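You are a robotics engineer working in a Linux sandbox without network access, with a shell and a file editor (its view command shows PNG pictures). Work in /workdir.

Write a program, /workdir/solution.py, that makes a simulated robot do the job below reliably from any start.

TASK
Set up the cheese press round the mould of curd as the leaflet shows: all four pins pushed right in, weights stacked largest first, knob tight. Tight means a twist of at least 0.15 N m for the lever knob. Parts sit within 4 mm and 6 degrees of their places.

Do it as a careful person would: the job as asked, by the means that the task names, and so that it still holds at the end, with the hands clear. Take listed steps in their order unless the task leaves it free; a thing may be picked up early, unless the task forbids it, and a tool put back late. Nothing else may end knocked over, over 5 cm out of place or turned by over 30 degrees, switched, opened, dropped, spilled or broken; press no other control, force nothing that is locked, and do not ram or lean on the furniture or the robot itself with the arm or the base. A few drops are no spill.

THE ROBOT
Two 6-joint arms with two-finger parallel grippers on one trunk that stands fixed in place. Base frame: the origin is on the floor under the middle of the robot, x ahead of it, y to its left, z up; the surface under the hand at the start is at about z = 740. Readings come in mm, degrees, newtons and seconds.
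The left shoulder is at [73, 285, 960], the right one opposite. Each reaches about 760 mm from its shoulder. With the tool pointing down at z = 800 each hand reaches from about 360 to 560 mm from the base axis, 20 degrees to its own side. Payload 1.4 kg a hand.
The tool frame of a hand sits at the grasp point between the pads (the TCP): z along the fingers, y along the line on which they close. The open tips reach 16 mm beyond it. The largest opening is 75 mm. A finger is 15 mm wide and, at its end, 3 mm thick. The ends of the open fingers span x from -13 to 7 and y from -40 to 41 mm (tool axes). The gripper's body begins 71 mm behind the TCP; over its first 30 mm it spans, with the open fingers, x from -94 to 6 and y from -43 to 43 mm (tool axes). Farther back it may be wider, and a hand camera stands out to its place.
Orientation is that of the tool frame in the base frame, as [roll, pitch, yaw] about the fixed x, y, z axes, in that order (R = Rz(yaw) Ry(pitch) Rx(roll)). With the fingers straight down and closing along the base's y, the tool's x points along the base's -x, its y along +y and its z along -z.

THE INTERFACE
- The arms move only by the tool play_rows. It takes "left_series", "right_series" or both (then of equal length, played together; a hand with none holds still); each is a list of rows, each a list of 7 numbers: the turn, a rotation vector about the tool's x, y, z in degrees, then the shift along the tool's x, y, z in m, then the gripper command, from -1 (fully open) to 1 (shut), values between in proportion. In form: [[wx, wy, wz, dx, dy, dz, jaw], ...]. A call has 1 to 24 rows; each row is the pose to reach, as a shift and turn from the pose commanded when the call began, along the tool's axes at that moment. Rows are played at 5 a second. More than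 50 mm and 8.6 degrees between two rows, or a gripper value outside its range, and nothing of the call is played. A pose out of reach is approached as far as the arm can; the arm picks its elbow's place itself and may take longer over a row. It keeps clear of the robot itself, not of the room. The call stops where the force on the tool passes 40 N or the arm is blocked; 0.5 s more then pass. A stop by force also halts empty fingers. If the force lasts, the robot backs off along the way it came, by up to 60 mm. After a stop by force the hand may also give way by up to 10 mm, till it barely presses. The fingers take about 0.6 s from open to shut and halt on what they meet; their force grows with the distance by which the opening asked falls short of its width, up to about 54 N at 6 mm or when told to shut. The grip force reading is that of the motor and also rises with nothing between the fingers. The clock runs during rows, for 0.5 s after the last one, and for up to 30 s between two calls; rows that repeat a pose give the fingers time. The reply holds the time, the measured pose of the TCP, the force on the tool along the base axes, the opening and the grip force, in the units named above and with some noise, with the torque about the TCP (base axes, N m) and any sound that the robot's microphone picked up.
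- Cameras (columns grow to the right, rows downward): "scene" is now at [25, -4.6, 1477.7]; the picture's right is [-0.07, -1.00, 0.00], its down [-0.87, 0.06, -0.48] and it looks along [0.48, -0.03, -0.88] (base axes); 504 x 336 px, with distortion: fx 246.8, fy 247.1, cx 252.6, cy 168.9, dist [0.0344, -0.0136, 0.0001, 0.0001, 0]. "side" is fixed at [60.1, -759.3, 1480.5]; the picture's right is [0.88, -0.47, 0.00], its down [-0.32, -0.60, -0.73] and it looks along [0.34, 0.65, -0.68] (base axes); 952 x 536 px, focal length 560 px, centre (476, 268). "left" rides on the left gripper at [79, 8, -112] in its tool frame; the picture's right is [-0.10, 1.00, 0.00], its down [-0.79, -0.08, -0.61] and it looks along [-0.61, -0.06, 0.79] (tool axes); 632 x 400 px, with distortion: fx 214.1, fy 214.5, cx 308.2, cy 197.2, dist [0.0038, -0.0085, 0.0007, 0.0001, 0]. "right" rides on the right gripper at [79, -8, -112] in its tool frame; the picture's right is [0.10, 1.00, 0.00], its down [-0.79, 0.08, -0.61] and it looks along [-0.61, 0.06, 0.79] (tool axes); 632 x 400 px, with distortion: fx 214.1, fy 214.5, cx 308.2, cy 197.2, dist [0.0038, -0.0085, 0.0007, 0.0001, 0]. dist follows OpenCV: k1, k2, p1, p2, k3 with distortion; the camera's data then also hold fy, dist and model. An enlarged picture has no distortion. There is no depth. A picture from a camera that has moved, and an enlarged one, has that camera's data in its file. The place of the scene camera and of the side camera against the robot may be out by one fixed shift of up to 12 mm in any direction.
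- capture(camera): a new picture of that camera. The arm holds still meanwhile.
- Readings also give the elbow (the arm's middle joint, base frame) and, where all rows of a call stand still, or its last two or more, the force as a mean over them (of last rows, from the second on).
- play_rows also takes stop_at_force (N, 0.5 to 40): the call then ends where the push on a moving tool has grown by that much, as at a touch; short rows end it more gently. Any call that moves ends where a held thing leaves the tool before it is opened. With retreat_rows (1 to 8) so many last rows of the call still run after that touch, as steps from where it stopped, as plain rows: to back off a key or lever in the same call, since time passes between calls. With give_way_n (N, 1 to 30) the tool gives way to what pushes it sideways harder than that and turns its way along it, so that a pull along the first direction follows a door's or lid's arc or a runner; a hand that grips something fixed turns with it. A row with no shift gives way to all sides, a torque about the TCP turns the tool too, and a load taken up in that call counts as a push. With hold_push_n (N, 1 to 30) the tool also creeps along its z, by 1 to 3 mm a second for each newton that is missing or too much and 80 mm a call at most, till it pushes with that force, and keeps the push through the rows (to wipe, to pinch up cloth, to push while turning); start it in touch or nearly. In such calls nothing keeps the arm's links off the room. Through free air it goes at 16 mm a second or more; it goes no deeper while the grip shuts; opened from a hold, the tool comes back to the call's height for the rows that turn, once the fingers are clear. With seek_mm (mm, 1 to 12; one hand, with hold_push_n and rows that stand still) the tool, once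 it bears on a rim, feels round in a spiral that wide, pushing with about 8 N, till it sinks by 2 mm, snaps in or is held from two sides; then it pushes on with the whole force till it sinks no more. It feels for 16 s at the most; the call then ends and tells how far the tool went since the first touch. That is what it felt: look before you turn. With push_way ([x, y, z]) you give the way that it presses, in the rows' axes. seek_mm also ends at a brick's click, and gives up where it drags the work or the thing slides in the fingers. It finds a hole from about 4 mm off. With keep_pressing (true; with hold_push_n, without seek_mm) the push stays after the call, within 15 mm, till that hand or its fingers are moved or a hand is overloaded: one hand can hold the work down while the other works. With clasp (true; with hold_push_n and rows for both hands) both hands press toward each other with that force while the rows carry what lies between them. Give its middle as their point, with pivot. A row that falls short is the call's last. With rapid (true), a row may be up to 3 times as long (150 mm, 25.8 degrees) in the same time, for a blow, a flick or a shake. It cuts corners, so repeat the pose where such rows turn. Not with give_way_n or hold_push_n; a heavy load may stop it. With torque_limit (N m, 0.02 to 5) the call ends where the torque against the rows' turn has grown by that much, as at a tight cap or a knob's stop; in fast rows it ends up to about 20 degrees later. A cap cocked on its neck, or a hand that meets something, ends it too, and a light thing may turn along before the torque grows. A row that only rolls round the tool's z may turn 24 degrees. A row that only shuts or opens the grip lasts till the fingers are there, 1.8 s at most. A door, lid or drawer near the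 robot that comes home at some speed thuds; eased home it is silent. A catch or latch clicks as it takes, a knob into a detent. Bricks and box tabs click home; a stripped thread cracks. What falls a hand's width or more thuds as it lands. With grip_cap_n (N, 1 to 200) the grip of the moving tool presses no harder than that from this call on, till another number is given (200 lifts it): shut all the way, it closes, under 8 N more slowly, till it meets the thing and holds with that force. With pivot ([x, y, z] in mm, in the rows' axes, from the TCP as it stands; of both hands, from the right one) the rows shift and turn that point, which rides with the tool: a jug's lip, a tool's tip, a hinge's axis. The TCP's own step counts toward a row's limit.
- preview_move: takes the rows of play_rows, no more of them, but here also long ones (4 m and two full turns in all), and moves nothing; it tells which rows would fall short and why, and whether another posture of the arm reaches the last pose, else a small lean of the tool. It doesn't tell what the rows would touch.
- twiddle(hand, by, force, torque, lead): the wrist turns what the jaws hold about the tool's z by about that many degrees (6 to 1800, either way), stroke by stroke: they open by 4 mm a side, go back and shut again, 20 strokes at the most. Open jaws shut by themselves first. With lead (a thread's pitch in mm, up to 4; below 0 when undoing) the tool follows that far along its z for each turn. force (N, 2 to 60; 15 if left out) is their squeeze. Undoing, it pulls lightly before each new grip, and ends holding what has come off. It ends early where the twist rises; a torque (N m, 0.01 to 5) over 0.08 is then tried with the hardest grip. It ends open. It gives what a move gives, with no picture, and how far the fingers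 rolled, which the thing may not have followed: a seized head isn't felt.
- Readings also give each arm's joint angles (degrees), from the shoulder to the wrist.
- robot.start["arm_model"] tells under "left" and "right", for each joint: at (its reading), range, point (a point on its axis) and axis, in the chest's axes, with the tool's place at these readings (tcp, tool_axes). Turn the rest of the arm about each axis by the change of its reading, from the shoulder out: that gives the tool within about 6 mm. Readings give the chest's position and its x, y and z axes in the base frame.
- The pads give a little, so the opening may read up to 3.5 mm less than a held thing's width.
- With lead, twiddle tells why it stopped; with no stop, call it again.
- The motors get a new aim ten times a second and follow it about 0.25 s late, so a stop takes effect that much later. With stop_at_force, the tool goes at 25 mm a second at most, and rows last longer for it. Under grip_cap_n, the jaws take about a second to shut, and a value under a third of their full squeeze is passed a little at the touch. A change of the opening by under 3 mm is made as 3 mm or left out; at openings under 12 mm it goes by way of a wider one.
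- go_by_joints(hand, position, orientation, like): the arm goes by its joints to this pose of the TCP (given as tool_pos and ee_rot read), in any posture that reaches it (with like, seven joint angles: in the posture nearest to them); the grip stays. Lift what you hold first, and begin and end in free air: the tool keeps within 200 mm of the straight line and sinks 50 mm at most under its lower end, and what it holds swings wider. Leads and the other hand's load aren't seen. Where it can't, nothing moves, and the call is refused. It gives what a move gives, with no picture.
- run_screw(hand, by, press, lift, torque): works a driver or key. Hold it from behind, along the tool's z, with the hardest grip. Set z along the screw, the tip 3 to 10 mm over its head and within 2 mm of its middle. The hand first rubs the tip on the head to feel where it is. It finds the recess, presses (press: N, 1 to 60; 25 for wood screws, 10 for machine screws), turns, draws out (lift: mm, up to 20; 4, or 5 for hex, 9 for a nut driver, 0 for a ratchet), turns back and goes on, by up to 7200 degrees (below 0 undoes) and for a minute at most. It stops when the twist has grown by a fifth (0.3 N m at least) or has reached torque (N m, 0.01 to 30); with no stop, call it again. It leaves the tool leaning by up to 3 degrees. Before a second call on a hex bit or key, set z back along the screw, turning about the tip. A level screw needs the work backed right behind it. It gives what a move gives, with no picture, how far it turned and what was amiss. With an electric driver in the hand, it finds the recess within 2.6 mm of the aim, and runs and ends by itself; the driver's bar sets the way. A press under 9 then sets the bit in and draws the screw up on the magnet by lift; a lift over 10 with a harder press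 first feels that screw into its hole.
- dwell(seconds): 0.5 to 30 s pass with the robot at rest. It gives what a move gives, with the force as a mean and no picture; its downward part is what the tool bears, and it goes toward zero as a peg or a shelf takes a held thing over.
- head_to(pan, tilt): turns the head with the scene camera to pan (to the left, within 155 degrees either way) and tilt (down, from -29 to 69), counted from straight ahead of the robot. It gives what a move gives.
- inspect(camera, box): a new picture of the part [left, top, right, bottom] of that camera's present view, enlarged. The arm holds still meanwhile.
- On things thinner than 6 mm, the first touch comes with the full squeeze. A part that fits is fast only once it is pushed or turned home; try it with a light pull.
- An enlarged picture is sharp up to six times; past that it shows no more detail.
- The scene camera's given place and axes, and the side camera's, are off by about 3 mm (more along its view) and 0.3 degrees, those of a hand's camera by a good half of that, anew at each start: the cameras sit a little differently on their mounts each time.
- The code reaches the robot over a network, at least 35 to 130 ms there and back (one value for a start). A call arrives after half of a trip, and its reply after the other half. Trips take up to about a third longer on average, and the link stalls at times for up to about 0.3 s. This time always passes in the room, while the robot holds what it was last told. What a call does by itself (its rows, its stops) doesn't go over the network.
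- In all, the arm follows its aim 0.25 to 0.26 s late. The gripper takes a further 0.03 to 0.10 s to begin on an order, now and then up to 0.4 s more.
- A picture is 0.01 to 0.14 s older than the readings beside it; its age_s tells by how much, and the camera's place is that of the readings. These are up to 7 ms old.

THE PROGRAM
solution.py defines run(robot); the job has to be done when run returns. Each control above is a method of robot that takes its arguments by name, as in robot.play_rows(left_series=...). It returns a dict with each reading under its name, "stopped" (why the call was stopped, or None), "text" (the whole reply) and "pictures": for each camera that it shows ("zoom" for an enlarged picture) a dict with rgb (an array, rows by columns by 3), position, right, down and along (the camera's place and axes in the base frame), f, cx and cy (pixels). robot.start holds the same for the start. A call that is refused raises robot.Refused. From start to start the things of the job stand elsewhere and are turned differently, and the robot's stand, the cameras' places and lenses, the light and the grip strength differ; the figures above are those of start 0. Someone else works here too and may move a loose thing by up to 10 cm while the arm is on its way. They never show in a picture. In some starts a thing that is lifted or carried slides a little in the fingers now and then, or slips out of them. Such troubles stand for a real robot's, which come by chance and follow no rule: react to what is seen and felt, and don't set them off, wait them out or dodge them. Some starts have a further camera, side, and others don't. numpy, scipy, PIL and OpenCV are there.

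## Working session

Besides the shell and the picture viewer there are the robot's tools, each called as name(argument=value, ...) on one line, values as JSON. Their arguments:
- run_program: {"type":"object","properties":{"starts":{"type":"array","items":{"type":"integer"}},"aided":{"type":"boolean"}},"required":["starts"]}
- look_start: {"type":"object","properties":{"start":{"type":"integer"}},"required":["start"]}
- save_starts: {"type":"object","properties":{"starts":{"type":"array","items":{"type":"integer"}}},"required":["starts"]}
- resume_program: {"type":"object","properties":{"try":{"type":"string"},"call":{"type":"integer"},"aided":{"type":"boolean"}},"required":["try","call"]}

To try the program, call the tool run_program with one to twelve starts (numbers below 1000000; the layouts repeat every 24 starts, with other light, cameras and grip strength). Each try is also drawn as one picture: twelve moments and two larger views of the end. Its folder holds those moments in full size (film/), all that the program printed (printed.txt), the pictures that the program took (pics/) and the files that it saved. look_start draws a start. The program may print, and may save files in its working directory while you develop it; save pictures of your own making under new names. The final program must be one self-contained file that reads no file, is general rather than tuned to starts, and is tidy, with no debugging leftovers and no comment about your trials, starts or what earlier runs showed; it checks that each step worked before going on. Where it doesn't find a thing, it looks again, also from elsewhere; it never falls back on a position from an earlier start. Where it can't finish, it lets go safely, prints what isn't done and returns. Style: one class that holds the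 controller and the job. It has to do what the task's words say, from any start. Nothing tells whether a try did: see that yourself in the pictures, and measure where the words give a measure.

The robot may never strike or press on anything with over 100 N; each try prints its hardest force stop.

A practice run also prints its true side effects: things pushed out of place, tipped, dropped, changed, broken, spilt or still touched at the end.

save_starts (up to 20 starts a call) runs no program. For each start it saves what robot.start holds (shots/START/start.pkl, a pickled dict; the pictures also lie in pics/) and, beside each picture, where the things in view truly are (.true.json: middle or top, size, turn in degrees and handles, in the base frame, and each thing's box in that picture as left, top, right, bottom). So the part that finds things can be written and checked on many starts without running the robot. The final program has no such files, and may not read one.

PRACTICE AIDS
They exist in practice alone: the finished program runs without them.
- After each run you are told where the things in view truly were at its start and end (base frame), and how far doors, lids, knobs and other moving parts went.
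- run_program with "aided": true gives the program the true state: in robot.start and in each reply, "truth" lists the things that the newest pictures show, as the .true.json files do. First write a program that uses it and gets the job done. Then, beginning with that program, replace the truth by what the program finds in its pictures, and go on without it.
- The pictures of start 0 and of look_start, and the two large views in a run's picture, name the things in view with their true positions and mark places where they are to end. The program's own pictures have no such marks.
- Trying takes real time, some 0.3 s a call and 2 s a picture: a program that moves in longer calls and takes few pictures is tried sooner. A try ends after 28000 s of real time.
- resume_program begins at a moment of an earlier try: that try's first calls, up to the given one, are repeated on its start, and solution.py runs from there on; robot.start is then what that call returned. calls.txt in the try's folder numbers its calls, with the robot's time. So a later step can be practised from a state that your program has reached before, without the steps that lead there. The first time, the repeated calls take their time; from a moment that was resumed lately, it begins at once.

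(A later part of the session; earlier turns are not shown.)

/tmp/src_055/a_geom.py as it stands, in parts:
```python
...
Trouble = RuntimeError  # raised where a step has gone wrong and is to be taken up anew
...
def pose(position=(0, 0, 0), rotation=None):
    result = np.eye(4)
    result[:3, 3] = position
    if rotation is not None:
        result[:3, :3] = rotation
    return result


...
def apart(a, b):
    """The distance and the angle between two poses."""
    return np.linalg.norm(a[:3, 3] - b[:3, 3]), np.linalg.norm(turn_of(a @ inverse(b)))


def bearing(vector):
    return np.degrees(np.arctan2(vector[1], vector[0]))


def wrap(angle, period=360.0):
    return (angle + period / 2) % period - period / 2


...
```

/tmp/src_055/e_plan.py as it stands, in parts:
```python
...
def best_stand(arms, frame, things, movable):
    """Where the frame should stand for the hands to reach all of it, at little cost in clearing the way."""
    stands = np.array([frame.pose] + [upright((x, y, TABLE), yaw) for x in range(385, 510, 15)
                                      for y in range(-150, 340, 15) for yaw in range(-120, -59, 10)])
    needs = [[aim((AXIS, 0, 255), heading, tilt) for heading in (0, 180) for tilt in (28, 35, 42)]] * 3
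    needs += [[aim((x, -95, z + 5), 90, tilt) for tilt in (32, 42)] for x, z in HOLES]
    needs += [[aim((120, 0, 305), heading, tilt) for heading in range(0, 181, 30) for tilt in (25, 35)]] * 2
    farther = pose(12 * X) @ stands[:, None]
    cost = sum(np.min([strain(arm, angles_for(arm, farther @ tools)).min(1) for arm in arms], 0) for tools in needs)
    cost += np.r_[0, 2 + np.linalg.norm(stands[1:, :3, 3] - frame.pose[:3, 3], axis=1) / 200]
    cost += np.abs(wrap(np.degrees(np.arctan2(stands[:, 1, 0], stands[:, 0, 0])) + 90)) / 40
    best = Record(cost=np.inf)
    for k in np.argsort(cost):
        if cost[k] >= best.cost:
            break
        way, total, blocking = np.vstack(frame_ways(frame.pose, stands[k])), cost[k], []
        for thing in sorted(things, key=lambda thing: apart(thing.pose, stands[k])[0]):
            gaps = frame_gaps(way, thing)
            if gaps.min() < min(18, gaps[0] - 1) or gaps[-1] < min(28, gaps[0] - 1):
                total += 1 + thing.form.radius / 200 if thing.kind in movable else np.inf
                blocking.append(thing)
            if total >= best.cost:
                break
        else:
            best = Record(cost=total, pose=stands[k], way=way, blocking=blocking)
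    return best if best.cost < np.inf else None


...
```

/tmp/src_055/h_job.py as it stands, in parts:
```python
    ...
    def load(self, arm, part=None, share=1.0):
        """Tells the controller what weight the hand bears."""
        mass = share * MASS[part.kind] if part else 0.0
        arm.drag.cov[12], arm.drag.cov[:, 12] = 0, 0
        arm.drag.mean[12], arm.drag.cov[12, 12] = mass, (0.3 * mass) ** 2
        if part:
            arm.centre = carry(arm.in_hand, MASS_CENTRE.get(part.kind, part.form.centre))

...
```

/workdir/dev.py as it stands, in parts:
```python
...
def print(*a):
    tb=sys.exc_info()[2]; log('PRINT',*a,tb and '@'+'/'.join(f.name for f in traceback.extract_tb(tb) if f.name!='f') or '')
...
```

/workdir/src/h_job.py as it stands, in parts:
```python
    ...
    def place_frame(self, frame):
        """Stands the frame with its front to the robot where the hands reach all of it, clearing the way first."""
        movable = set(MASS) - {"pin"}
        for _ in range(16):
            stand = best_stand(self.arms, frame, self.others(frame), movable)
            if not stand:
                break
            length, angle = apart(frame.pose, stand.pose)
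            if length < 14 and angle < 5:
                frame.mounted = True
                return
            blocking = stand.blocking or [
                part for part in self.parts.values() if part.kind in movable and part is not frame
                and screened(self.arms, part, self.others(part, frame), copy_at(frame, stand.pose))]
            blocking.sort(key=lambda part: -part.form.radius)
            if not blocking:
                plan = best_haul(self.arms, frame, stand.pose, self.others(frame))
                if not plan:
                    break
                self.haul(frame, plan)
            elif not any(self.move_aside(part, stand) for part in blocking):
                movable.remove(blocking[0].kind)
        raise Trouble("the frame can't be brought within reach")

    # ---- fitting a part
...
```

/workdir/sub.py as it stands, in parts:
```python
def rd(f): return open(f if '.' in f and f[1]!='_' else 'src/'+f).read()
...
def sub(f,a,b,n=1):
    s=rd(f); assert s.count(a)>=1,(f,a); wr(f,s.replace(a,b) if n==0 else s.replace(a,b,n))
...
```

View /tmp/m198.png

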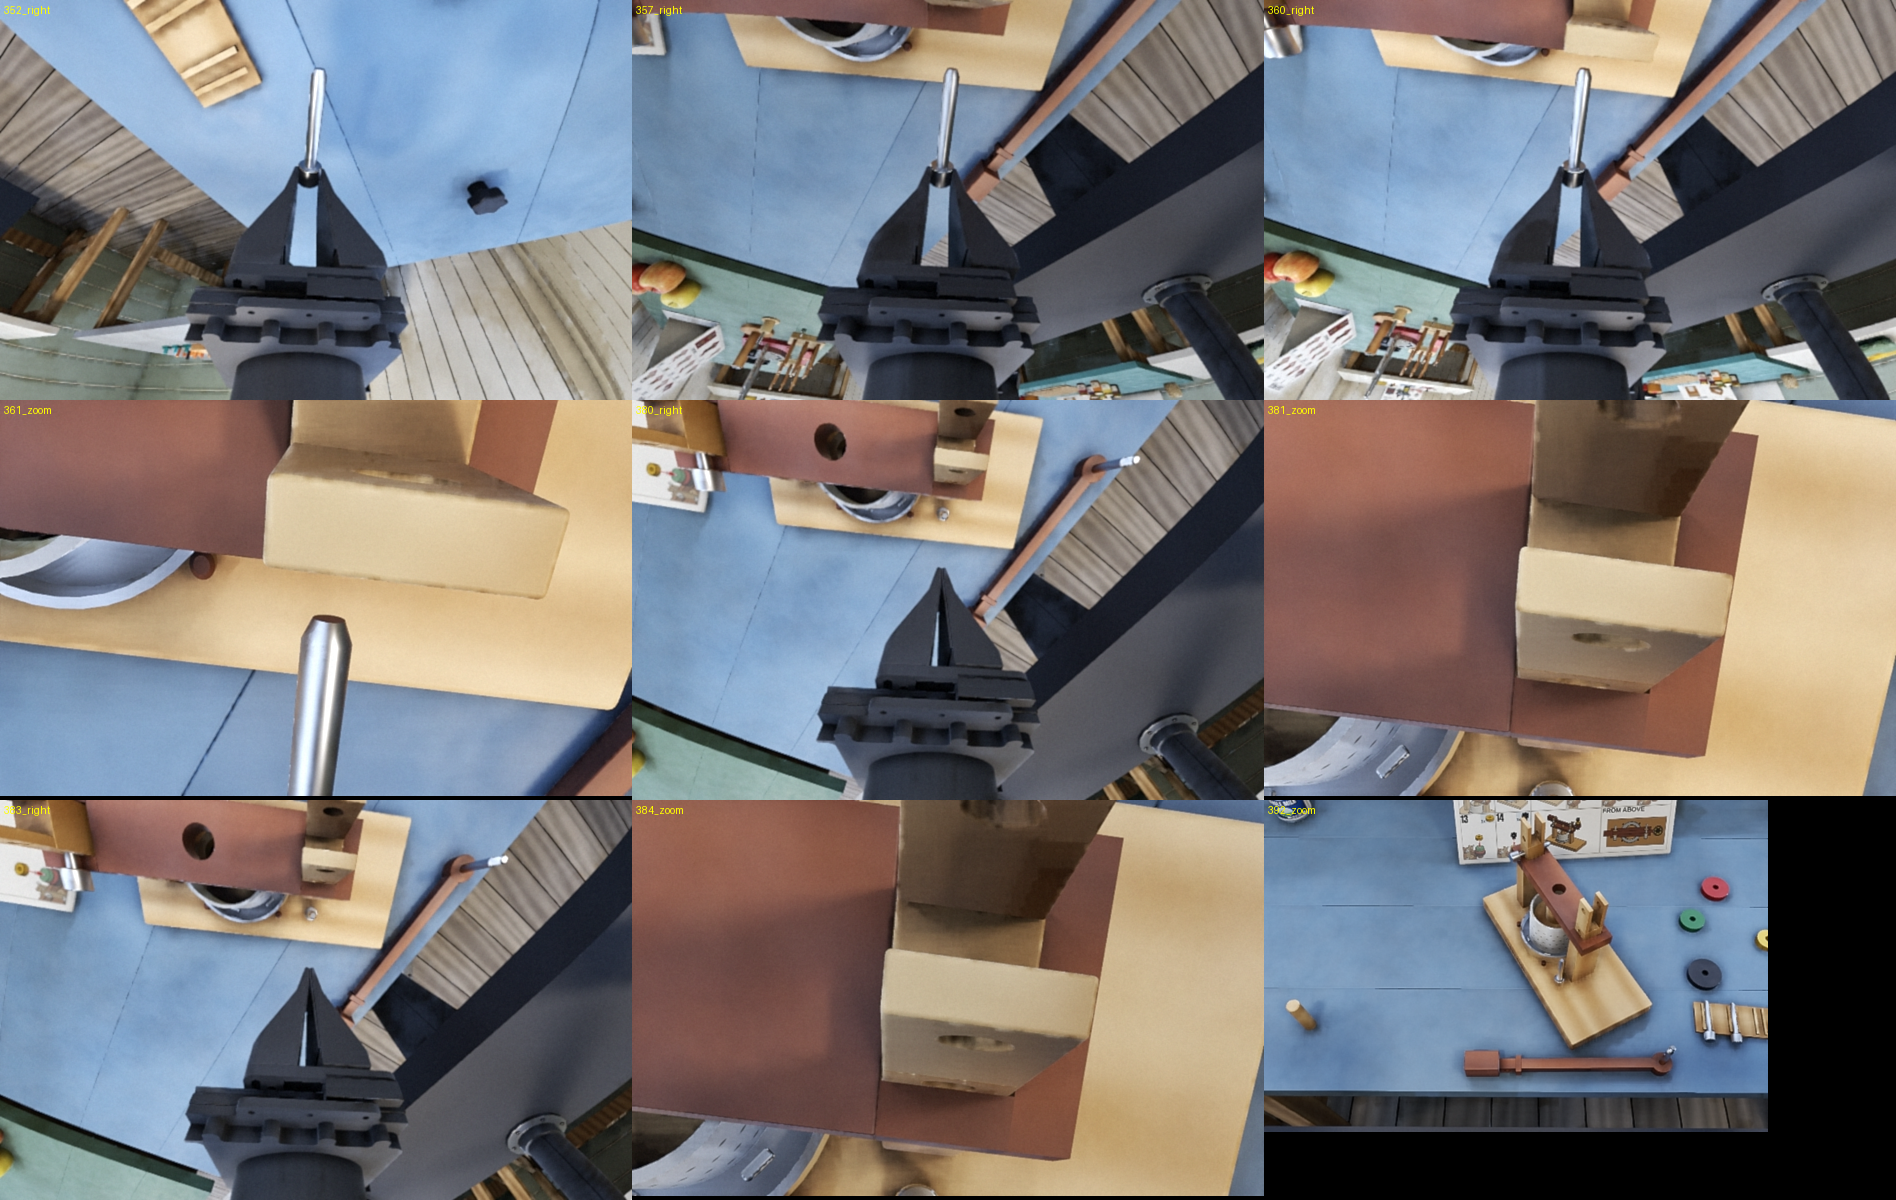

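```bash
cd /workdir && cat > e201.py <<'EOF'
from sub import *
def anyfile(a,b):
    for f in (A,B,C,D,P,F,G,H):
        if a in rd(f):
            sub(f,a,b); print('ok',f); return
    raise SystemExit('missing '+a)
anyfile('''    cost += np.abs(wrap(np.degrees(np.arctan2(stands[:, 1, 0], stands[:, 0, 0])) + 90)) / 40
''','''    slant = np.abs(wrap(np.degrees(np.arctan2(stands[:, 1, 0], stands[:, 0, 0])) + 90))
    cost += slant / 40 + np.maximum(slant - 35, 0) / 5
''')
anyfile('''        raise Trouble("the frame can't be brought within reach")
''','''        if abs(wrap(bearing(frame.pose[:, 0]) + 90)) > 75:
            raise Trouble("the frame can't be turned to face the robot")
        frame.mounted = True
''')
anyfile('''            if not stand:
                break
            length, angle = apart(frame.pose, stand.pose)
            if length < 14 and angle < 5:
                frame.mounted = True
                return
''','''            if not stand or np.less(apart(frame.pose, stand.pose), (14, 5)).all():
                break
''')
EOF
python e201.py && python build.py && cat dev.py && cat mk.sh && cat build.py && grep -n "pin" src/e_plan.py | head -20; (time ./all.sh 1 6) 2>&1 | cut -c1-420
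```

```text
ok e_plan.py
ok h_job.py
ok h_job.py
2235 lines
import pickle,time,os,traceback,glob,sys
from PIL import Image
np.set_printoptions(precision=1,suppress=True,linewidth=200)
NAMES={'press frame':'frame','whey pan':'pan','cheese mould':'mould','follower disc':'follower','guide bar':'bar','plunger rod':'plunger','press lever':'lever','steel pin':'pin','black weight':'black','red weight':'red','green weight':'green','yellow weight':'yellow','lever knob':'knob'}
T0=time.time(); LOG=open('log.txt','w',buffering=1)
import builtins
def log(*a): builtins.print('[%d %.0f]'%(Spy.n,time.time()-T0),*a,file=LOG)
class Spy:
    n=0; truth=None; t=0; last=None
    def __init__(s,r): s.r=r; s.start=r.start; s.Refused=r.Refused; Spy.t=r.start.get('time_s')
    def __getattr__(s,k):
        def f(**kw):
            r=getattr(s.r,k)(**kw); Spy.n+=1; Spy.t=r.get('time_s',Spy.t)
            if 'left_force' in r: Spy.last={k:v for k,v in r.items() if k!='pictures'}
            if r.get('pictures') and 'truth' in r: Spy.truth=r['truth']
            if r.get('stopped') or 'out of reach' in r.get('text',''): log('STOPPED',r.get('stopped'),[l for l in r['text'].split('\n') if not l.startswith(('left_','right_','chest','head','time'))])
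            for l in r.get('text','').split('\n'):
                if 'sound' in l.lower() or 'heard' in l.lower(): log('SOUND',l[:200])
            return r
        return f
def overlay(view,things,screens,k=1.5):
    im=cv2.resize(np.clip(view.rgb,0,255).astype(np.uint8),None,fx=k,fy=k,interpolation=cv2.INTER_CUBIC)
    e=visible_edges(view,things,screens,gap=3)
    for p,c in zip(e.pixel,e.contrast):
        q=np.round((p+.5)*k-.5).astype(int); im[q[1]:q[1]+1,q[0]:q[0]+1]=(0,255,0) if c.any() else (255,0,255)
    return cv2.resize(im,(948,600))
def wrap_method(name,after=None,before=None):
    global log
    old=getattr(CheesePress,name)
    def f(self,*a,**k):
        b=before and before(self,*a,**k)
        r=old(self,*a,**k)
        try: after and after(self,r,b,*a,**k)
        except Exception as e: log('DEVERR',name,repr(e))
        return r
    f.__name__=name; setattr(CheesePress,name,f)
def slim(t): return Record(kind=t.kind,name=getattr(t,'name',t.kind),pose=t.pose.copy(),mounted=getattr(t,'mounted',False))
def rel(t):
    f=[u for u in Spy.truth if u['name']=='press frame']
    return carry(inverse(upright((*f[0]['centre'][:2],740),f[0]['yaw'])),t['centre']) if f else t['centre']
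def pre_look(self,arm,*a,**k):
    for t in self.things: t.seen=0; t.support=0
    return self.tool(arm),arm.held and arm.in_hand.copy(),[slim(t) for t in self.things if t.kind not in UNMODELLED]
ML=[]
wrap_method('match',lambda s,r,b,*a:ML.append('%d/%.2f'%(r[0],r[1]/max(r[0],1))))
def post_look(self,r,b,arm,focus=None,spots=(),seated=False,width=1.0):
    if len(ML)>1: log('PRINT RELOOK',ML)
    ML.clear()
    views,(hand,)=r; shown=[t for t in self.things if t.kind not in UNMODELLED]
    Image.fromarray(np.hstack([overlay(v,shown,[hand]) for v in views[-3:]] if len(views)<4 else [overlay(v,shown,[hand]) for v in (views[0],views[1],views[3])])).save('L%04d.jpg'%Spy.n,quality=88)
    pickle.dump(dict(views=[Record(**{**vars(v),'rgb':v.rgb.astype(np.uint8),'slopes':{}}) for v in views],hand=hand.pose,opening=arm.opening,before=b,things=[slim(t) for t in shown],held=arm.held and arm.held.name,truth=Spy.truth,link=arm.link),open('L%04d.pkl'%Spy.n,'wb'))
    m='look %s hand %s %s'%(arm.name[0],hand.pose[:3,3]-b[0][:3,3],turn_of(hand.pose@inverse(b[0])))
    if arm.held: d=arm.in_hand@inverse(b[1]); m+=' held %s %s'%(carry(d,PAD)-PAD,turn_of(d))
    if focus: o=[t for t in b[2] if t.name==focus.name][0]; m+=' focus %s %s'%(focus.pose[:3,3]-o.pose[:3,3],turn_of(focus.pose@inverse(o.pose)))
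    if seated and Spy.truth: m+=' TRUE %s est %s'%([(rel(t),t['tilt']) for t in Spy.truth if NAMES[t['name']]==focus.kind and t['centre'][2]>765][-1:],carry(inverse(self.parts['frame'].pose),carry(focus.pose,focus.form.centre)))
    log(m,' '.join('%s:%d/%.2f'%(getattr(t,'name',t.kind)[:4],t.seen,t.support) for t in shown if t.kind=='frame' or t is focus or t is arm.held))
wrap_method('look',post_look,pre_look)
wrap_method('grip',lambda s,r,b,part,plan:log('gripped',part.name,plan.arm.name,'opening',plan.arm.opening,'width',plan.width,'cost %.1f'%plan.cost,'tilt %.0f'%angle_between(s.tool(plan.arm)[:3,2],-Z),'q',plan.arm.motor.round()))
QUIET=[1]
wrap_method('run_up',lambda s,r,b,arm,tool,way:QUIET[0] or log('  run_up',carry(tool,PAD)-carry(s.tool(arm),PAD),turn_of(tool@inverse(s.tool(arm))),'m %.2f'%arm.drag.mean[12]))
def st(s,arm,target): return 'short %.1f lat %s F %s'%(s.short_of(arm.held,target),((carry(arm.held.pose,target.leads)-carry(target.goal,target.leads))@target.across.T).ravel(),np.array(Spy.last[arm.name+'_force']))+' rot %s'%turn_of(arm.held.pose@inverse(target.goal))
wrap_method('feed',lambda s,r,b,arm,target,aside:log(' fed',st(s,arm,target)))
def tg(s,arm): return s.aim_at(arm.held,arm.held.pose)
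def near(s,arm): return arm.held and arm.held.kind!='frame' and apart(tg(s,arm).goal,arm.held.pose)[0]<100
wrap_method('plunge',lambda s,r,b,arm,*a:near(s,arm) and log('   plunged depth',tg(s,arm).depth,st(s,arm,tg(s,arm))),lambda s,arm,*a:near(s,arm) and log('   gate',st(s,arm,tg(s,arm))))
wrap_method('travel',lambda s,r,b,arm,tool,*a:log('travel',arm.name,tool[:3,3].round(),'miss',tool[:3,3]-s.tool(arm)[:3,3],'m %.2f'%arm.drag.mean[12]))
wrap_method('leave_seated',lambda s,r,b,*a:log('SEATED',b.name,s.sits_right(b),'short %.1f'%s.short_of(b,s.aim_at(b,b.pose))),lambda s,arm,*a:arm.held)
wrap_method('find',lambda s,r,b,part,*a:log('FOUND',part.name,part.pose[:3,3],part.pose[:3,2],'TRUE',[(t['centre'],t['tilt']) for t in Spy.truth or [] if NAMES[t['name']]==part.kind]),lambda s,part,*a:log('FIND',part.name,part.pose is not None and part.pose[:3,3]))
wrap_method('look_at_knob',lambda s,r,b,*a:log('knob gap %.1f'%r))
wrap_method('haul',lambda s,r,b,frame,plan:log('HAULED',frame.pose[:2,3],bearing(frame.pose[:,0]),'wanted',plan.places[-1][:2,3],bearing(plan.places[-1][:,0])))
wrap_method('rub',lambda s,r,b,arm,target,*a:log('   rubbed',st(s,arm,target)),lambda s,arm,target,*a:log('   stuck %.1f'%s.short_of(arm.held,target)))
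def save(job,tag):
    d={k:v for k,v in vars(job).items() if k!='robot'}
    for v in [job.head]+[a.lens for a in job.arms]:
        if v: v.slopes={}
    pickle.dump((Spy.n,d),open('S%04d_%s.pkl'%(Spy.n,tag.replace(' ','_')),'wb')); log('==== state',tag,'t',Spy.t)
def begin(robot,state=None):
    robot=Spy(robot)
    if not state: return CheesePress(robot)
    job=CheesePress.__new__(CheesePress); Spy.n,d=pickle.load(open(state,'rb')); vars(job).update(d); job.robot=robot
    for t in [*job.parts.values(),*job.fixtures]: t.form=SHAPES.get(t.kind,t.form); vars(t).setdefault('mishaps',0); vars(t).setdefault('label',t.kind); [vars(t).setdefault(k,False) for k in('lost','askew')]; vars(t).setdefault('refuted',[])
    vars(job).setdefault('rack',[])
    for a in job.arms:
        if hasattr(a,'lens_shift'): a.lens.pose=pose(a.lens_shift)@a.lens.pose; del a.lens_shift
    job.table=getattr(job.table,'lines',job.table)
    return job
def world(job): log('WORLD',' '.join('%s(%.0f,%.0f,%.0f)'%(t.kind,*carry(t.pose,t.form.centre)[:2],bearing(t.pose[:,0])) for t in job.things))
def print(*a):
    tb=sys.exc_info()[2]; log('PRINT',*a,tb and '@'+'/'.join(f.name for f in traceback.extract_tb(tb) if f.name!='f') or '')
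log('wall',time.strftime('%H:%M:%S'),'cpus',os.cpu_count(),os.getcwd())
class Halt(Exception): pass
def go(robot,state=None,stop=None):
    job=begin(robot,state); P=CheesePress.persist
    def persist(self,step,*parts):
        tag=parts[0].name if parts else step.__name__
        if step==self.tighten: tag='tighten'
        elif (state and step==self.survey) or (parts and parts[0].mounted): return True
        if tag in('frame','pan'): world(self)
        if parts: save(self,tag)
        if tag==stop: raise Halt
        return P(self,step,*parts)
    CheesePress.persist=persist
    try: job.work()
    except Halt: pass
    except Exception: log(traceback.format_exc())
    import resource; log('RSS',resource.getrusage(0).ru_maxrss//1024,'cpu %.0f'%time.process_time(),'t',Spy.t)
    return job
_views=CheesePress.table_views
def table_views(self):
    v=_views(self)
    if self.table is not None: pickle.dump(dict(views=[Record(**{**vars(x),'rgb':x.rgb.astype(np.uint8),'slopes':{}}) for x in v],things=[slim(t) for t in self.things if t.kind!='stranger'],table=self.table,truth=Spy.truth),open('T%04d.pkl'%Spy.n,'wb'))
    return v
CheesePress.table_views=table_views
JL=open('joints.pkl','wb')
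_play=CheesePress.play
def play(self,arm,commands,**k):
    m0=arm.motor.copy(); r=_play(self,arm,commands,**k)
    pickle.dump(dict(n=Spy.n,arm=arm.name,m0=m0,cmds=np.array(commands),m1=angles_for(arm.read,self.read_pose(r,arm)),drag=arm.drag.mean.copy(),F=r[arm.name+'_force'],M=r[arm.name+'_moment'],t=r['time_s'],q=r[arm.name+'_joint angles'],op=r[arm.name+'_opening']),JL); JL.flush()
    return r
CheesePress.play=play
_note=CheesePress.note
def note(self,reply,mover=None,path=()):
    if mover: pickle.dump(dict(want=path[-1].copy()),JL)
    return _note(self,reply,mover,path)
CheesePress.note=note
_search=search
def search(views,kind,known,table,dropped=False):
    r=_search(views,kind,known,table,dropped)
    if dropped:
        pickle.dump(dict(views=[Record(**{k:v for k,v in {**vars(x),'rgb':x.rgb.astype(np.uint8),'slopes':{}}.items() if k!='shares'}) for x in views],kind=kind,known=[Record(kind=t.kind,pose=t.pose,form=t.form if t.kind in('hand','stranger') else None) for t in known],floors=[Record(lines=table)],truth=Spy.truth),open('W%04d.pkl'%Spy.n,'wb'))
        log('  searched',kind,len(views),[(int(100*x.score),*carry(x.pose,x.form.centre).astype(int).tolist(),int(angle_between(x.pose[:3,2],Z))) for x in r[:3]])
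    return r
wrap_method('search_seat',lambda s,r,b,part:log('  seat',[int(100*x.score) for x in r]))
wrap_method('push_home',lambda s,r,b,*a:log('  pushed'))

wrap_method('steady',lambda s,r,b,arm:log('  steady %.2f %.2f'%apart(b[0],s.tool(arm)),'n',Spy.n-b[1],'elbow %.0f'%arm.motor[2]),lambda s,arm:(s.tool(arm),Spy.n))

wrap_method('centre',lambda s,r,b,arm,target:log(' centred',st(s,arm,target)))
#!/bin/bash
# usage: mk.sh [state.pkl|-] [stop]
s=${1:--}; [ "$s" = "-" ] && s=None || s="'/workdir/$s'"
echo "def run(robot): go(robot,$s,'$2')" > /workdir/d2.py
cd /workdir && python build.py dev.py d2.py
import sys,glob
parts=[open(f).read() for f in sorted(glob.glob('/workdir/src/*.py'))]
src=''.join(parts)
for f in sys.argv[1:]: src+='\n\n'+open(f).read()
open('/workdir/solution.py','w').write(src); compile(src,'solution.py','exec'); print(src.count('\n'),'lines')
10:# For a part that has toppled: the angles about its x at which it can lie, the height and width at which to pinch it,
133:    elif kind == "pin":
144:    return Record(tools=inverse(part.pose) @ tools if kind == "pin" or toppled(part) else tools, widths=widths,
382:    rotation = turn(Y * 4.3 if kind == "pin" else X * tumble)
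1 bar:R20/4.3 >(300,-570,59) fram:R50/9.5 >(475,-59,-158) fram:L50/2.3 >(474,-59,-119) bar:R35/2.6 pin0:R-10/4.5 >(360,30,-29) pin1:R0/3.6 >(360,-360,-59) leve:L15/5.6 >(360,120,-149) leve:R30/3.8 pin2:R0/3.5 >(360,60,-29) pin3:R-15/4.7 >(330,-360,59) gree:R30/1.5 stroke r15/40 | 24s cpu, 815s sim
6 bar:R15/4.6 >(390,-570,59) fram:R50/9.7 >(490,-90,-166) fram:L50/2.4 >(489,-90,-119) bar:R35/2.7 pin0:R10/3.8 >(360,-30,0) pin1:R10/2.9 >(450,-390,29) leve:R30/4.0 pin2:R10/3.0 >(300,-210,-59) pin3:R15/3.0 >(450,-390,29) gree:R30/1.5 stroke r16/40 | 14s cpu, 776s sim

real	0m25.814s
user	0m39.804s
sys	0m0.489s
```

```bash
cd /workdir && grep -n "^def fit" -A75 solution.py
```

```text
501:def fit(views, things, freedoms, screens=(), rough=0, widths=(8, 4, 2.5)):
502-    """Moves things and views within their freedoms till the edges lie on the pictures.
503-
504-    The first few freedoms, as many as rough says, are searched widely one by one before all are refined together.
505-    Gives each thing the number of its edge points in view and the share of them that the pictures bear out,
506-    and returns the covariance of the modes.
507-    """
508-    size = sum(free.modes.shape[1] for free in freedoms)
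509-    total, firmness = np.zeros(size), np.eye(size)
510-    for free, first in zip(freedoms[:rough], np.cumsum([0] + [free.modes.shape[1] for free in freedoms])):
511-        step = rough_step(views[0], things, screens, [free])
512-        apply_step([free], step)
513-        total[first:first + len(step)] = step
514-    for width in widths:
515-        seen = [(view, visible_edges(view, things, screens)) for view in views]
516-        seen = [(view, edges) for view, edges in seen if len(edges.owner)]
517-        if not seen:
518-            for thing in things:
519-                thing.seen, thing.support = 0, 0.0
520-            return firmness
521-        rates = np.vstack([np.einsum("na,nai->ni", edges.normal, pixel_rates(view, things, edges, freedoms))
522-                           for view, edges in seen])
523-        place, weight = map(np.vstack, zip(*[edge_peaks(view, edges, width) for view, edges in seen]))
524-        step = np.zeros(size)
525-        for spread in np.geomspace(width / 2, max(width / 6, 0.6), 10):
526-            miss = place - (rates @ step)[:, None]
527-            share = weight * np.exp(-0.5 * (miss / spread) ** 2)
528-            share /= (share.sum(1, keepdims=True) + 0.15) * 4 * spread ** 2
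529-            firmness = rates.T @ (rates * share.sum(1, keepdims=True)) + np.eye(size)
530-            step += np.linalg.solve(firmness, rates.T @ (share * miss).sum(1) - total - step)
531-        apply_step(freedoms, step)
532-        total += step
533-    owner = np.concatenate([edges.owner for _, edges in seen])
534-    borne = (weight * (np.abs(place - (rates @ step)[:, None]) < 1.0)).max(1)
535-    for index, thing in enumerate(things):
536-        thing.seen = int((owner == index).sum())
537-        thing.support = borne[owner == index].sum() / max(thing.seen, 1)
538-    return np.linalg.inv(firmness)
539-
540-
541-# ----------------------------------------------------------------------------------------------- arms
542-# An arm's angles here: bearing, upper arm from upright, elbow, wrist pitch, wrist yaw, and roll.
543-
544-STIFFNESS = np.radians([80, 80, 80, 10, 10, 10])  # N m for each degree that a joint is off its command
545-FRICTION = np.array([0.35, 1.3, 1.1, 1.05, 0.72, 0.6])  # how far a command must lead for the joint to move
546-PLAY = np.array([0.2, 0.17, 0.08, 0.08, 0.09, 0.07])  # how far a link trails its motor
547-
548-
549-def make_arm(name, model, chest):
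550-    """An arm's dimensions and joint limits, from the robot's own model of it."""
551-    point, axis = np.array(model["point"]) + chest, np.array(model["axis"])
552-    tool = pose(np.array(model["tcp"]) + chest, Rotation.from_matrix(np.transpose(model["tool_axes"])).as_matrix())
553-    wrist = point[6] + axis[6] * ((point[5] - point[6]) @ axis[6])
554-    arm = Record(name=name, side=1 if name == "left" else -1, base=np.r_[point[0, :2], point[1, 2]],
555-                 links=np.r_[np.hypot(*(point[1] - point[0])[:2]),
556-                             np.linalg.norm(np.diff([point[1], point[3], point[4], wrist], axis=0), axis=1)],
557-                 tip=-carry(inverse(tool), wrist) * [1, 0, 1])
558-    ranges = np.array(model["range"])
559-    pitches = ranges[[1, 3, 4]] + (angles_for(arm, tool)[1:4] - np.array(model["at"])[[1, 3, 4]])[:, None]
560-    arm.limits = np.vstack([[-120, 120], pitches, ranges[5:] - ranges[5:].mean(1, keepdims=True)])
561-    arm.limits[2, 0] = 12.0
562-    arm.read = Record(base=arm.base, links=arm.links, tip=arm.tip)  # the arm as its readings take it to be
563-    arm.faults = belief(np.r_[np.zeros(12), 0.06, 0.05, 0.35, np.zeros(6)],
564-                        np.r_[np.full(6, 0.2), 0.6, 0.5, 0.5, 2.3, 1.8, 2.2, 0.03, 0.15, 0.3, 4.5, 3.5, 2, 2, 2, 2])
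565-    offsetting = np.eye(21)  # readings are zeroed such that offsets hardly shift a hand that points straight down
566-    offsetting[15:18, 6:12] = -joint_rates(arm, np.array([0, 10, 80, 90, 0, 0]))[3:]
567-    arm.faults.cov = offsetting @ arm.faults.cov @ offsetting.T
568-    arm.drag = belief(np.r_[np.zeros(6), FRICTION, 0], np.r_[np.full(6, 0.4), 0.25 * FRICTION, 0])  # sag, friction, kg
569-    return arm
570-
571-
572-def angles_for(arm, tools):
573-    """The joint angles that give tool poses; not numbers where a pose is too far off."""
574-    tools = np.asarray(tools)
575-    wrist = tools[..., :3, 3] - tools[..., :3, :3] @ arm.tip - arm.base
576-    swing = np.arctan2(wrist[..., 1], wrist[..., 0])
```

```bash
cd /workdir && sed -n 100,215p src/e_plan.py; cat fake.py | tail -50
```

```text
def upturned(part):
    return part.pose[2, 2] < -0.9


def grasps_of(part):
    """The ways to take a part as it lies: tool poses in its axes, with the widths, the opening and their costs.

    The costs are shaken up after each mishap with the part, so that other ways get their turn.
    """
    kind, around, tilts = part.kind, range(0, 360, 15), range(-20, 51, 5)
    if toppled(part):
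        height, width = TUMBLES[kind].height, TUMBLES[kind].width
        across, tilts, opening = part.pose[:3, 0 if kind in ROUND else 2], range(-55, 56, 5), min(width + 24, 75)
        spots = [(carry(part.pose, (side, 0, height)) - 5 * Z, bearing(across) + k, width, 0)
                 for side in ((-40.5, 40.5) if kind == "mould" else (0,)) for k in (-90, 90)]
        if kind == "knob":  # on its head it can be taken from all round, and on its side also by its ends
            height, around = (height, range(0, 360, 60)) if upturned(part) else (14.5, (0, 180))
            spots += [(carry(part.pose, height * Z) - 5 * Z, bearing(across) + k, 30, 0.5) for k in around]
    elif kind in ("pan", "mould"):
        radius, height = (56.5, 11 + 2 * (part.mishaps % 2)) if kind == "pan" else (40.5, 50)
        spots = [(turn(Z * heading) @ Y * radius * side + Z * height, heading, 3, 0)
                 for heading in around for side in (-1, 1)]
        opening = 30
    elif kind in ("bar", "lever"):
        width, tilts = 50 if kind == "bar" else 16, range(-45, 51, 5)
        spots = [((x, 0, height), heading, width, abs(x) / 25 + height / 8)
                 for x in (-30, -15, 0, 15, 30) for heading in (0, 180) for height in (4, 8)]
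        opening = width + 22
    elif kind == "frame":
        spots = [((x, 0, height), heading, 42 if heading % 180 == 0 else 24, (x < 0) * 3 + (heading % 180 == 0))
                 for x in POSTS for height in (85, 115) for heading in (90, 270, 0, 180)]
        spots += [((x, 0, 190), heading, 30, (x < 0) * 3 + 1.5) for x in POSTS for heading in (0, 180)]
        opening, tilts = 70, range(0, 81, 10)
    elif kind == "pin":
        low = carry(part.pose, (-31.5, 0, 0)) - 6.2 * Z
        spots, opening = [(low, bearing(part.pose[:, 0]) + k, 16, 0) for k in (0, 180)], 32
    else:
        width, height = dict(follower=(34, 24), plunger=(20, 55), knob=(30.5, 15)).get(kind) or (2 * WEIGHTS[kind], 2.5)
        around = range(0, 360, 60) if kind == "knob" else around
        spots, opening = [((0, 0, height), heading, width, 0) for heading in around], min(width + 22, 75)
    rows = [(hold_at(low, heading, tilt), width, cost + (0 if kind == "frame" else ((tilt - 20) / 35) ** 2))
            for low, heading, width, cost in spots for tilt in tilts]
    tools, widths, costs = map(np.array, zip(*rows))
    costs += np.random.default_rng(part.mishaps).uniform(0, 0.6 * max(part.mishaps - 1, 0), len(costs))
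    return Record(tools=inverse(part.pose) @ tools if kind == "pin" or toppled(part) else tools, widths=widths,
                  costs=costs, opening=opening)


def seat(goals, way=-Z, depth=0.0):
    """A place for a part: the poses that will do, the way in, and how far before its end the part meets a rim."""
    return Record(goals=np.array(goals), way=np.array(way, float), depth=depth)


def alike(kind, place):
    """The poses of a part that look the same as this one."""
    period = 15 if kind in ROUND else 180 if kind == "bar" else 360
    return [place @ upright((0, 0, 0), yaw) for yaw in range(0, 360, period)]


def leg_costs(arm, grasps, target, things, openings, wanted=True):
    """For each grasp, the least cost of coming to a seat with it and leaving, and the goal that gives it."""
    costs = np.full((len(target.goals), len(grasps.tools)), np.inf)
    wanted = np.broadcast_to(wanted, costs.shape)
    if wanted.any():
        lengths = (0, target.depth / 2 + 10, target.depth + 25)
        costs[wanted] = rate(arm, (target.goals[:, None] @ grasps.tools)[wanted], target.way, lengths, openings, things)
    return costs.min(0), costs.argmin(0)


def pick_costs(arm, part, grasps, things, way=-Z):
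    return grasps.costs + leg_costs(arm, grasps, seat([part.pose], way, HOVER - 25), [*things, part], grasps.opening)[0]


def in_seat(part, target):
    """Whether a part is in a seat or on its rim."""
    offset = target.goals[0][:3, 3] - part.pose[:3, 3]
    short = offset @ target.way
    return -6 < short < target.depth + 14 and np.linalg.norm(offset - short * target.way) < 15


def best_carry(arms, part, target, things):
    """The cheapest arm and grasp that take a part from where it lies to a seat, or None."""
    grasps, seated, best = grasps_of(part), in_seat(part, target) and not toppled(part), None
    ways = (part.pose @ grasps.tools)[:, :3, 2]
    ways = ways if toppled(part) else np.broadcast_to(target.way if seated else -Z, ways.shape)
    for arm in arms:
        picks = pick_costs(arm, part, grasps, things, ways)
        places, goals = leg_costs(arm, grasps, target, things, grasps.widths[0] + np.array([0, 12]), picks < np.inf)
        k = (picks + places).argmin()
        if picks[k] + places[k] < (best.cost if best else np.inf):
            best = Record(arm=arm, cost=picks[k] + places[k], grasp=grasps.tools[k], way=ways[k], width=grasps.widths[k],
                          opening=grasps.opening, goal=target.goals[goals[k]], seated=seated)
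    return best


def copy_at(thing, place):
    return Record(**{**vars(thing), "pose": place})


def surroundings(part, point):
    """Points that span what a close look at a point of a part should show."""
    return carry(part.pose, point) + 0.75 * min(part.form.radius, 40) * np.vstack([np.eye(3), -np.eye(3)])


def free_spots(part, things, on_table, room):
    """Poses in which a part can lie on the table with room about it."""
    yaws = [0] if part.kind in ROUND else range(-90, 90 if part.kind == "bar" else 270, 30)
    spots = np.array([upright((x, y, TABLE), yaw) for x in range(240, 620, 30) for y in range(-690, 700, 30)
                      for yaw in yaws]) @ lying(part.kind)
    points = np.einsum("nij,mj->nmi", spots[:, :3, :3], part_spheres(part.form, pose())[:, :3]) + spots[:, None, :3, 3]
    fine = on_table(points).all(1)
    return spots[fine][gaps_between(things, points[fine], 0.0, 40.0) > room]


def best_relay(arms, part, target, things, spots, later=None):
    """The cheapest carry to a spot from which the part can go on to its seat, among the things as they are later."""
            s.arms=[make_arm(h,st['arm_model'][h],np.array(st['chest position'])) for h in('left','right')]
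            for arm in s.arms:
                arm.motor=arm.link=angles_for(arm,aim((60,arm.side*560,980),arm.side*90,10))
                arm.opening,arm.jaw,arm.held,arm.centre=75.,-1.,None,np.zeros(3)
        for arm in s.arms:
            vars(arm).setdefault('read',Record(base=arm.base,links=arm.links,tip=arm.tip)); amend(arm,-arm.faults.mean+np.r_[np.zeros(15),float(os.environ.get('BX',0)),np.zeros(5)])
        b=float(os.environ.get('BERTH',0)); s.fixtures[0].pose=pose((b,0,b))
        if not arg.endswith('.pkl'):
            for k,p in enumerate(sorted([s.parts[PINS[k]].pose for k in range(4)],key=lambda p:p[0,3])): s.parts[PINS[k]].pose=p
    def drive(s,arm,path,*a,**k):
        if not np.isfinite(path).all(): raise Trouble('cant reach')
        lw=leeway(arm,path).min()
        if lw<2: s.out.append('[LIMIT %.0f %s]'%(lw,sys._getframe(2).f_code.co_name))
        arm.motor=arm.link=path[-1].copy(); s.rows+=len(path)+4
        if arm.jaw<1: arm.opening=(1-arm.jaw)*37.5
        if arm.held: arm.held.pose=s.tool(arm)@arm.in_hand
        return dict(stopped=None)
    def plunge(s,arm,shift): s.drive(arm,line(arm,s.tool(arm),shifted(s.tool(arm),shift),1.6))
    def look(s,arm,*a,**k):
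        for t in s.things: t.support=1; t.seen=100
        return [],[]
    def grip(s,part,plan):
        s.out.append('%s:%s%d/%.1f'%((part.name if part.kind!='pin' else 'pin%d'%PINS.index(part.name))[:4],plan.arm.name[0].upper(),round(tilt_of(part.pose@plan.grasp)),plan.cost)); s.w=plan.width
        return super().grip(part,plan)
    def set_jaws(s,arm,o,*a,**k):
        super().set_jaws(arm,o,*a,**k)
        if o==0: arm.opening=s.w
    def lay(s,arm,goal,*a):
        s.out.append('>(%d,%d,%d)'%(*goal[:2,3],bearing(goal[:,0]))); return super().lay(arm,goal,*a)
    def find(s,part,*a):
        lean=angle_between(part.pose[:3,2],Z); s.out.append('lean%d'%lean)
        part.pose=upright((*part.pose[:2,3],740),bearing(part.pose[:,0]))@lying(part.kind,0 if lean<60 else 80)
    def haul(s,frame,plan):
        r=super().haul(frame,plan); s.out.append('>(%d,%d,%d)'%(*frame.pose[:2,3],bearing(frame.pose[:,0]))); return r
def main(arg):
    t0=time.time(); j=Fake(arg)
    try:
        if not j.parts['frame'].mounted: j.place_frame(j.parts['frame'])
        for n in ORDER:
            if not j.parts[n].mounted: j.mount(j.parts[n])
        s=best_stroke(j.arms,j.parts['knob'],j.others(j.parts['knob'])); j.out.append('stroke %s%d/%d'%(s.arm.name[0],len(s.tools),tilt_of(s.tools[0])) if s else 'NOSTROKE')
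    except Trouble as t:
        j.out.append('FAIL %s @%s'%(t,'/'.join(f.name for f in traceback.extract_tb(t.__traceback__)[1:])))
        tb=t.__traceback__
        while tb.tb_next: tb=tb.tb_next
        j.loc=tb.tb_frame.f_locals
    print(arg.split('/')[-2] if '/' in arg else arg,' '.join(j.out),'| %.0fs cpu, %.0fs sim'%(time.time()-t0,j.rows/5),flush=True)
    return j
if __name__=='__main__':
    for a in sys.argv[1:]: main(a)
```

```bash
cd /workdir && export OMP_NUM_THREADS=1 && time (seq 0 23 | xargs -P2 -n1 python fake.py > /tmp/fake_all.txt 2>&1); python - <<'EOF'
import re
for l in sorted(open('/tmp/fake_all.txt'),key=lambda l:int(l.split()[0]) if l.split()[0].isdigit() else 99):
    fr=re.findall(r'fram:(\S+) >\((\S+)\)',l)
    pins=[m for m in re.findall(r'(pin\d):(\S+) (?!>)',l)]
    print(l.split()[0],fr,' '.join(p[1] for p in pins),l.strip()[-45:], 'MISHAP' if 'ishap' in l or 'Not done' in l else '')
EOF
```

```text
0 [] L30/1.3 R25/1.2 L30/1.4 R25/1.8 knob:R35/1.2 stroke r14/40 | 8s cpu, 664s sim 
1 [('R50/9.5', '475,-59,-158'), ('L50/2.3', '474,-59,-119')] L25/1.2 R25/1.5 L30/1.4 R25/1.8 nob:R30/1.1 stroke r15/40 | 23s cpu, 815s sim 
2 [('L50/1.1', '490,-60,-119')] L25/1.3 R25/1.4 L35/1.5 L35/1.5 nob:R40/1.3 stroke r15/40 | 13s cpu, 775s sim 
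3 [('R50/2.3', '459,-45,-119')] L35/1.4 L35/1.3 L30/1.4 R25/1.9 nob:R30/1.1 stroke r16/40 | 12s cpu, 743s sim 
4 [('R50/2.3', '504,-120,-119')] L30/1.3 R25/1.8 L35/1.7 R25/1.8 nob:R50/1.6 stroke r15/40 | 12s cpu, 713s sim 
5 [('L50/1.3', '445,-15,-110')] L25/1.3 R25/1.3 L30/1.3 R25/1.9 nob:R35/1.1 stroke r15/40 | 13s cpu, 719s sim 
6 [('R50/9.7', '490,-90,-166'), ('L50/2.4', '489,-90,-119')] L20/2.3 R25/1.3 L30/1.4 R25/1.5 nob:R40/1.2 stroke r16/40 | 14s cpu, 776s sim 
7 [('L50/2.5', '444,300,-119')] L25/1.3 L25/1.2 L30/1.4 L25/1.3 nob:R50/3.1 stroke l16/40 | 14s cpu, 751s sim 
8 [('L50/1.2', '429,165,-80')] L25/1.3 L30/1.2 L30/1.4 L25/1.4 nob:R45/1.4 stroke l14/40 | 16s cpu, 752s sim 
9 [('L50/1.2', '445,-29,-110')] L40/1.5 R25/1.4 L30/1.4 R20/2.6 nob:R35/1.1 stroke r16/40 | 13s cpu, 722s sim 
10 [('L50/1.4', '415,195,-70')] L25/1.4 L25/1.3 L30/1.5 L30/1.6 nob:R50/1.6 stroke l13/40 | 15s cpu, 740s sim 
11 [('L50/1.2', '475,-15,-119')] L40/1.5 L40/1.5 L40/1.6 L40/1.6 nob:R35/1.1 stroke r15/40 | 17s cpu, 764s sim 
12 [('R50/2.4', '460,-14,-80')] L30/1.3 R25/1.3 R35/1.7 R20/2.4 nob:R35/1.2 stroke r13/40 | 10s cpu, 672s sim 
13 [('L50/1.3', '459,-29,-119')] L40/2.0 R25/1.5 L35/1.6 R25/1.8 nob:R30/1.1 stroke r16/40 | 18s cpu, 774s sim 
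14 [('L50/1.4', '460,0,-119')] L25/1.3 R25/1.5 L35/1.5 R25/2.3 nob:R35/1.1 stroke r16/40 | 17s cpu, 758s sim 
15 [('R50/9.4', '490,-90,-167'), ('L50/2.4', '489,-90,-120')] L40/1.5 R30/1.5 L40/1.7 R30/1.6 nob:R35/1.1 stroke r16/40 | 30s cpu, 835s sim 
16 [('R50/2.3', '504,-120,-119')] L30/1.3 R30/1.5 L35/1.7 R30/1.6 nob:R35/1.1 stroke r15/40 | 10s cpu, 697s sim 
17 [('L50/2.4', '490,269,-119')] L25/1.2 L25/1.2 L30/1.4 L20/1.6 nob:L50/1.7 stroke l15/40 | 15s cpu, 748s sim 
18 [('L70/1.9', '490,-135,-109')] R35/1.6 R25/1.2 L30/1.5 R25/1.9 nob:R40/1.3 stroke r16/40 | 19s cpu, 753s sim 
19 [('R50/2.3', '490,-90,-119')] L30/1.2 R25/1.4 L30/1.4 R25/1.5 nob:R30/1.1 stroke r16/40 | 12s cpu, 746s sim 
20 [('L50/2.5', '474,314,-119')] L25/1.3 L25/1.2 L30/1.5 L20/3.2 nob:L45/1.5 stroke l16/40 | 19s cpu, 715s sim 
21 [('L60/2.2', '460,-60,-119')] L20/1.7 R25/1.4 L30/1.4 R25/2.1 nob:R40/1.2 stroke r16/40 | 13s cpu, 729s sim 
22 [('L50/2.4', '490,270,-119')] L35/1.5 L35/1.5 L35/1.7 L20/1.5 nob:L50/2.4 stroke l15/40 | 15s cpu, 757s sim 
23 [('L50/11.6', '445,299,161'), ('L30/2.9', '444,300,-119')] L30/1.4 L30/1.4 L30/1.5 L25/1.4 nob:R50/3.4 stroke l16/40 | 19s cpu, 802s sim 
real	3m22.878s
user	6m27.487s
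sys	0m4.951s
```

```bash
cd /workdir && python - <<'EOF'
import json,numpy as np
j=json.load(open('runs/055_start198/pics/360_right.json')); print({k:j[k] for k in j if k in('along','right','down','position')})
a=np.array(j['along']);d=np.array(j['down']); z=0.79*a-0.61*d+0*np.array(j['right']); print('tilt',np.degrees(np.arccos(-z[2]/np.linalg.norm(z))),z)
EOF
for s in 192 201 194; do echo $s; ls runs/055_start$s/pics/*.png | sed 's/.*\///;s/.png//' | head -75 | tr '\n' ' '; echo; done
```

```text
{'position': [438.9, -84.3, 1030.8], 'right': [-0.8182, -0.5719, -0.0592], 'down': [-0.46, 0.5893, 0.6641], 'along': [-0.3449, 0.5707, -0.7453]}
tilt 5.273744502555747 [ 0.008129  0.09138  -0.993888]
192
000_left 000_right 000_scene 000_side 005_scene 006_zoom 007_zoom 008_zoom 013_left 017_left 025_left 030_left 034_left 035_zoom 047_left 056_right 061_right 073_scene 074_zoom 075_zoom 076_zoom 077_zoom 078_zoom 084_right 089_right 097_right 100_right 104_right 105_zoom 121_right 127_left 129_left 130_zoom 136_scene 137_zoom 138_zoom 139_zoom 140_zoom 141_zoom 145_left 150_left 155_left 160_left 163_left 164_zoom 176_left 181_left 184_left 189_left 193_left 196_left 197_zoom 198_zoom 199_zoom 214_left 220_right 223_right 229_right 233_right 245_left 249_left 257_left 260_left 263_left 268_left 276_left 279_left 285_left 288_left 291_left 292_zoom 307_left 308_zoom 312_right 316_right 
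201
000_left 000_right 000_scene 000_side 006_scene 007_zoom 008_zoom 009_zoom 016_right 021_right 027_right 032_right 047_left 051_left 063_left 067_left 070_left 076_left 081_left 084_left 085_zoom 096_left 104_right 107_right 118_scene 119_zoom 120_zoom 121_zoom 122_zoom 123_zoom 128_right 131_right 139_right 142_right 146_right 147_zoom 168_right 174_left 176_left 177_zoom 183_scene 184_zoom 185_zoom 186_zoom 187_zoom 188_zoom 191_left 194_left 200_left 203_left 206_left 207_zoom 218_left 225_right 228_right 233_right 239_right 242_right 243_zoom 244_zoom 245_zoom 257_right 260_right 265_right 271_right 274_right 285_left 291_left 299_left 302_left 306_left 307_zoom 322_left 323_zoom 327_right 
194
000_left 000_right 000_scene 000_side 005_scene 006_zoom 007_zoom 008_zoom 014_right 018_right 024_right 031_right 045_left 049_left 059_left 063_left 066_left 080_left 085_left 089_left 095_left 100_left 104_left 105_zoom 115_left 124_right 129_right 136_right 139_right 144_right 145_zoom 162_right 168_left 171_left 176_left 180_left 183_left 184_zoom 195_left 202_right 206_right 213_right 218_right 221_right 222_zoom 223_zoom 224_zoom 236_right 237_zoom 238_zoom 239_zoom 252_right 255_right 258_right 266_right 270_right 283_left 286_left 292_left 296_left 299_left 300_zoom 315_left 316_zoom 321_right 324_right 331_right 334_right 342_right 345_right 351_right 354_right 357_right 358_zoom 374_right 
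```

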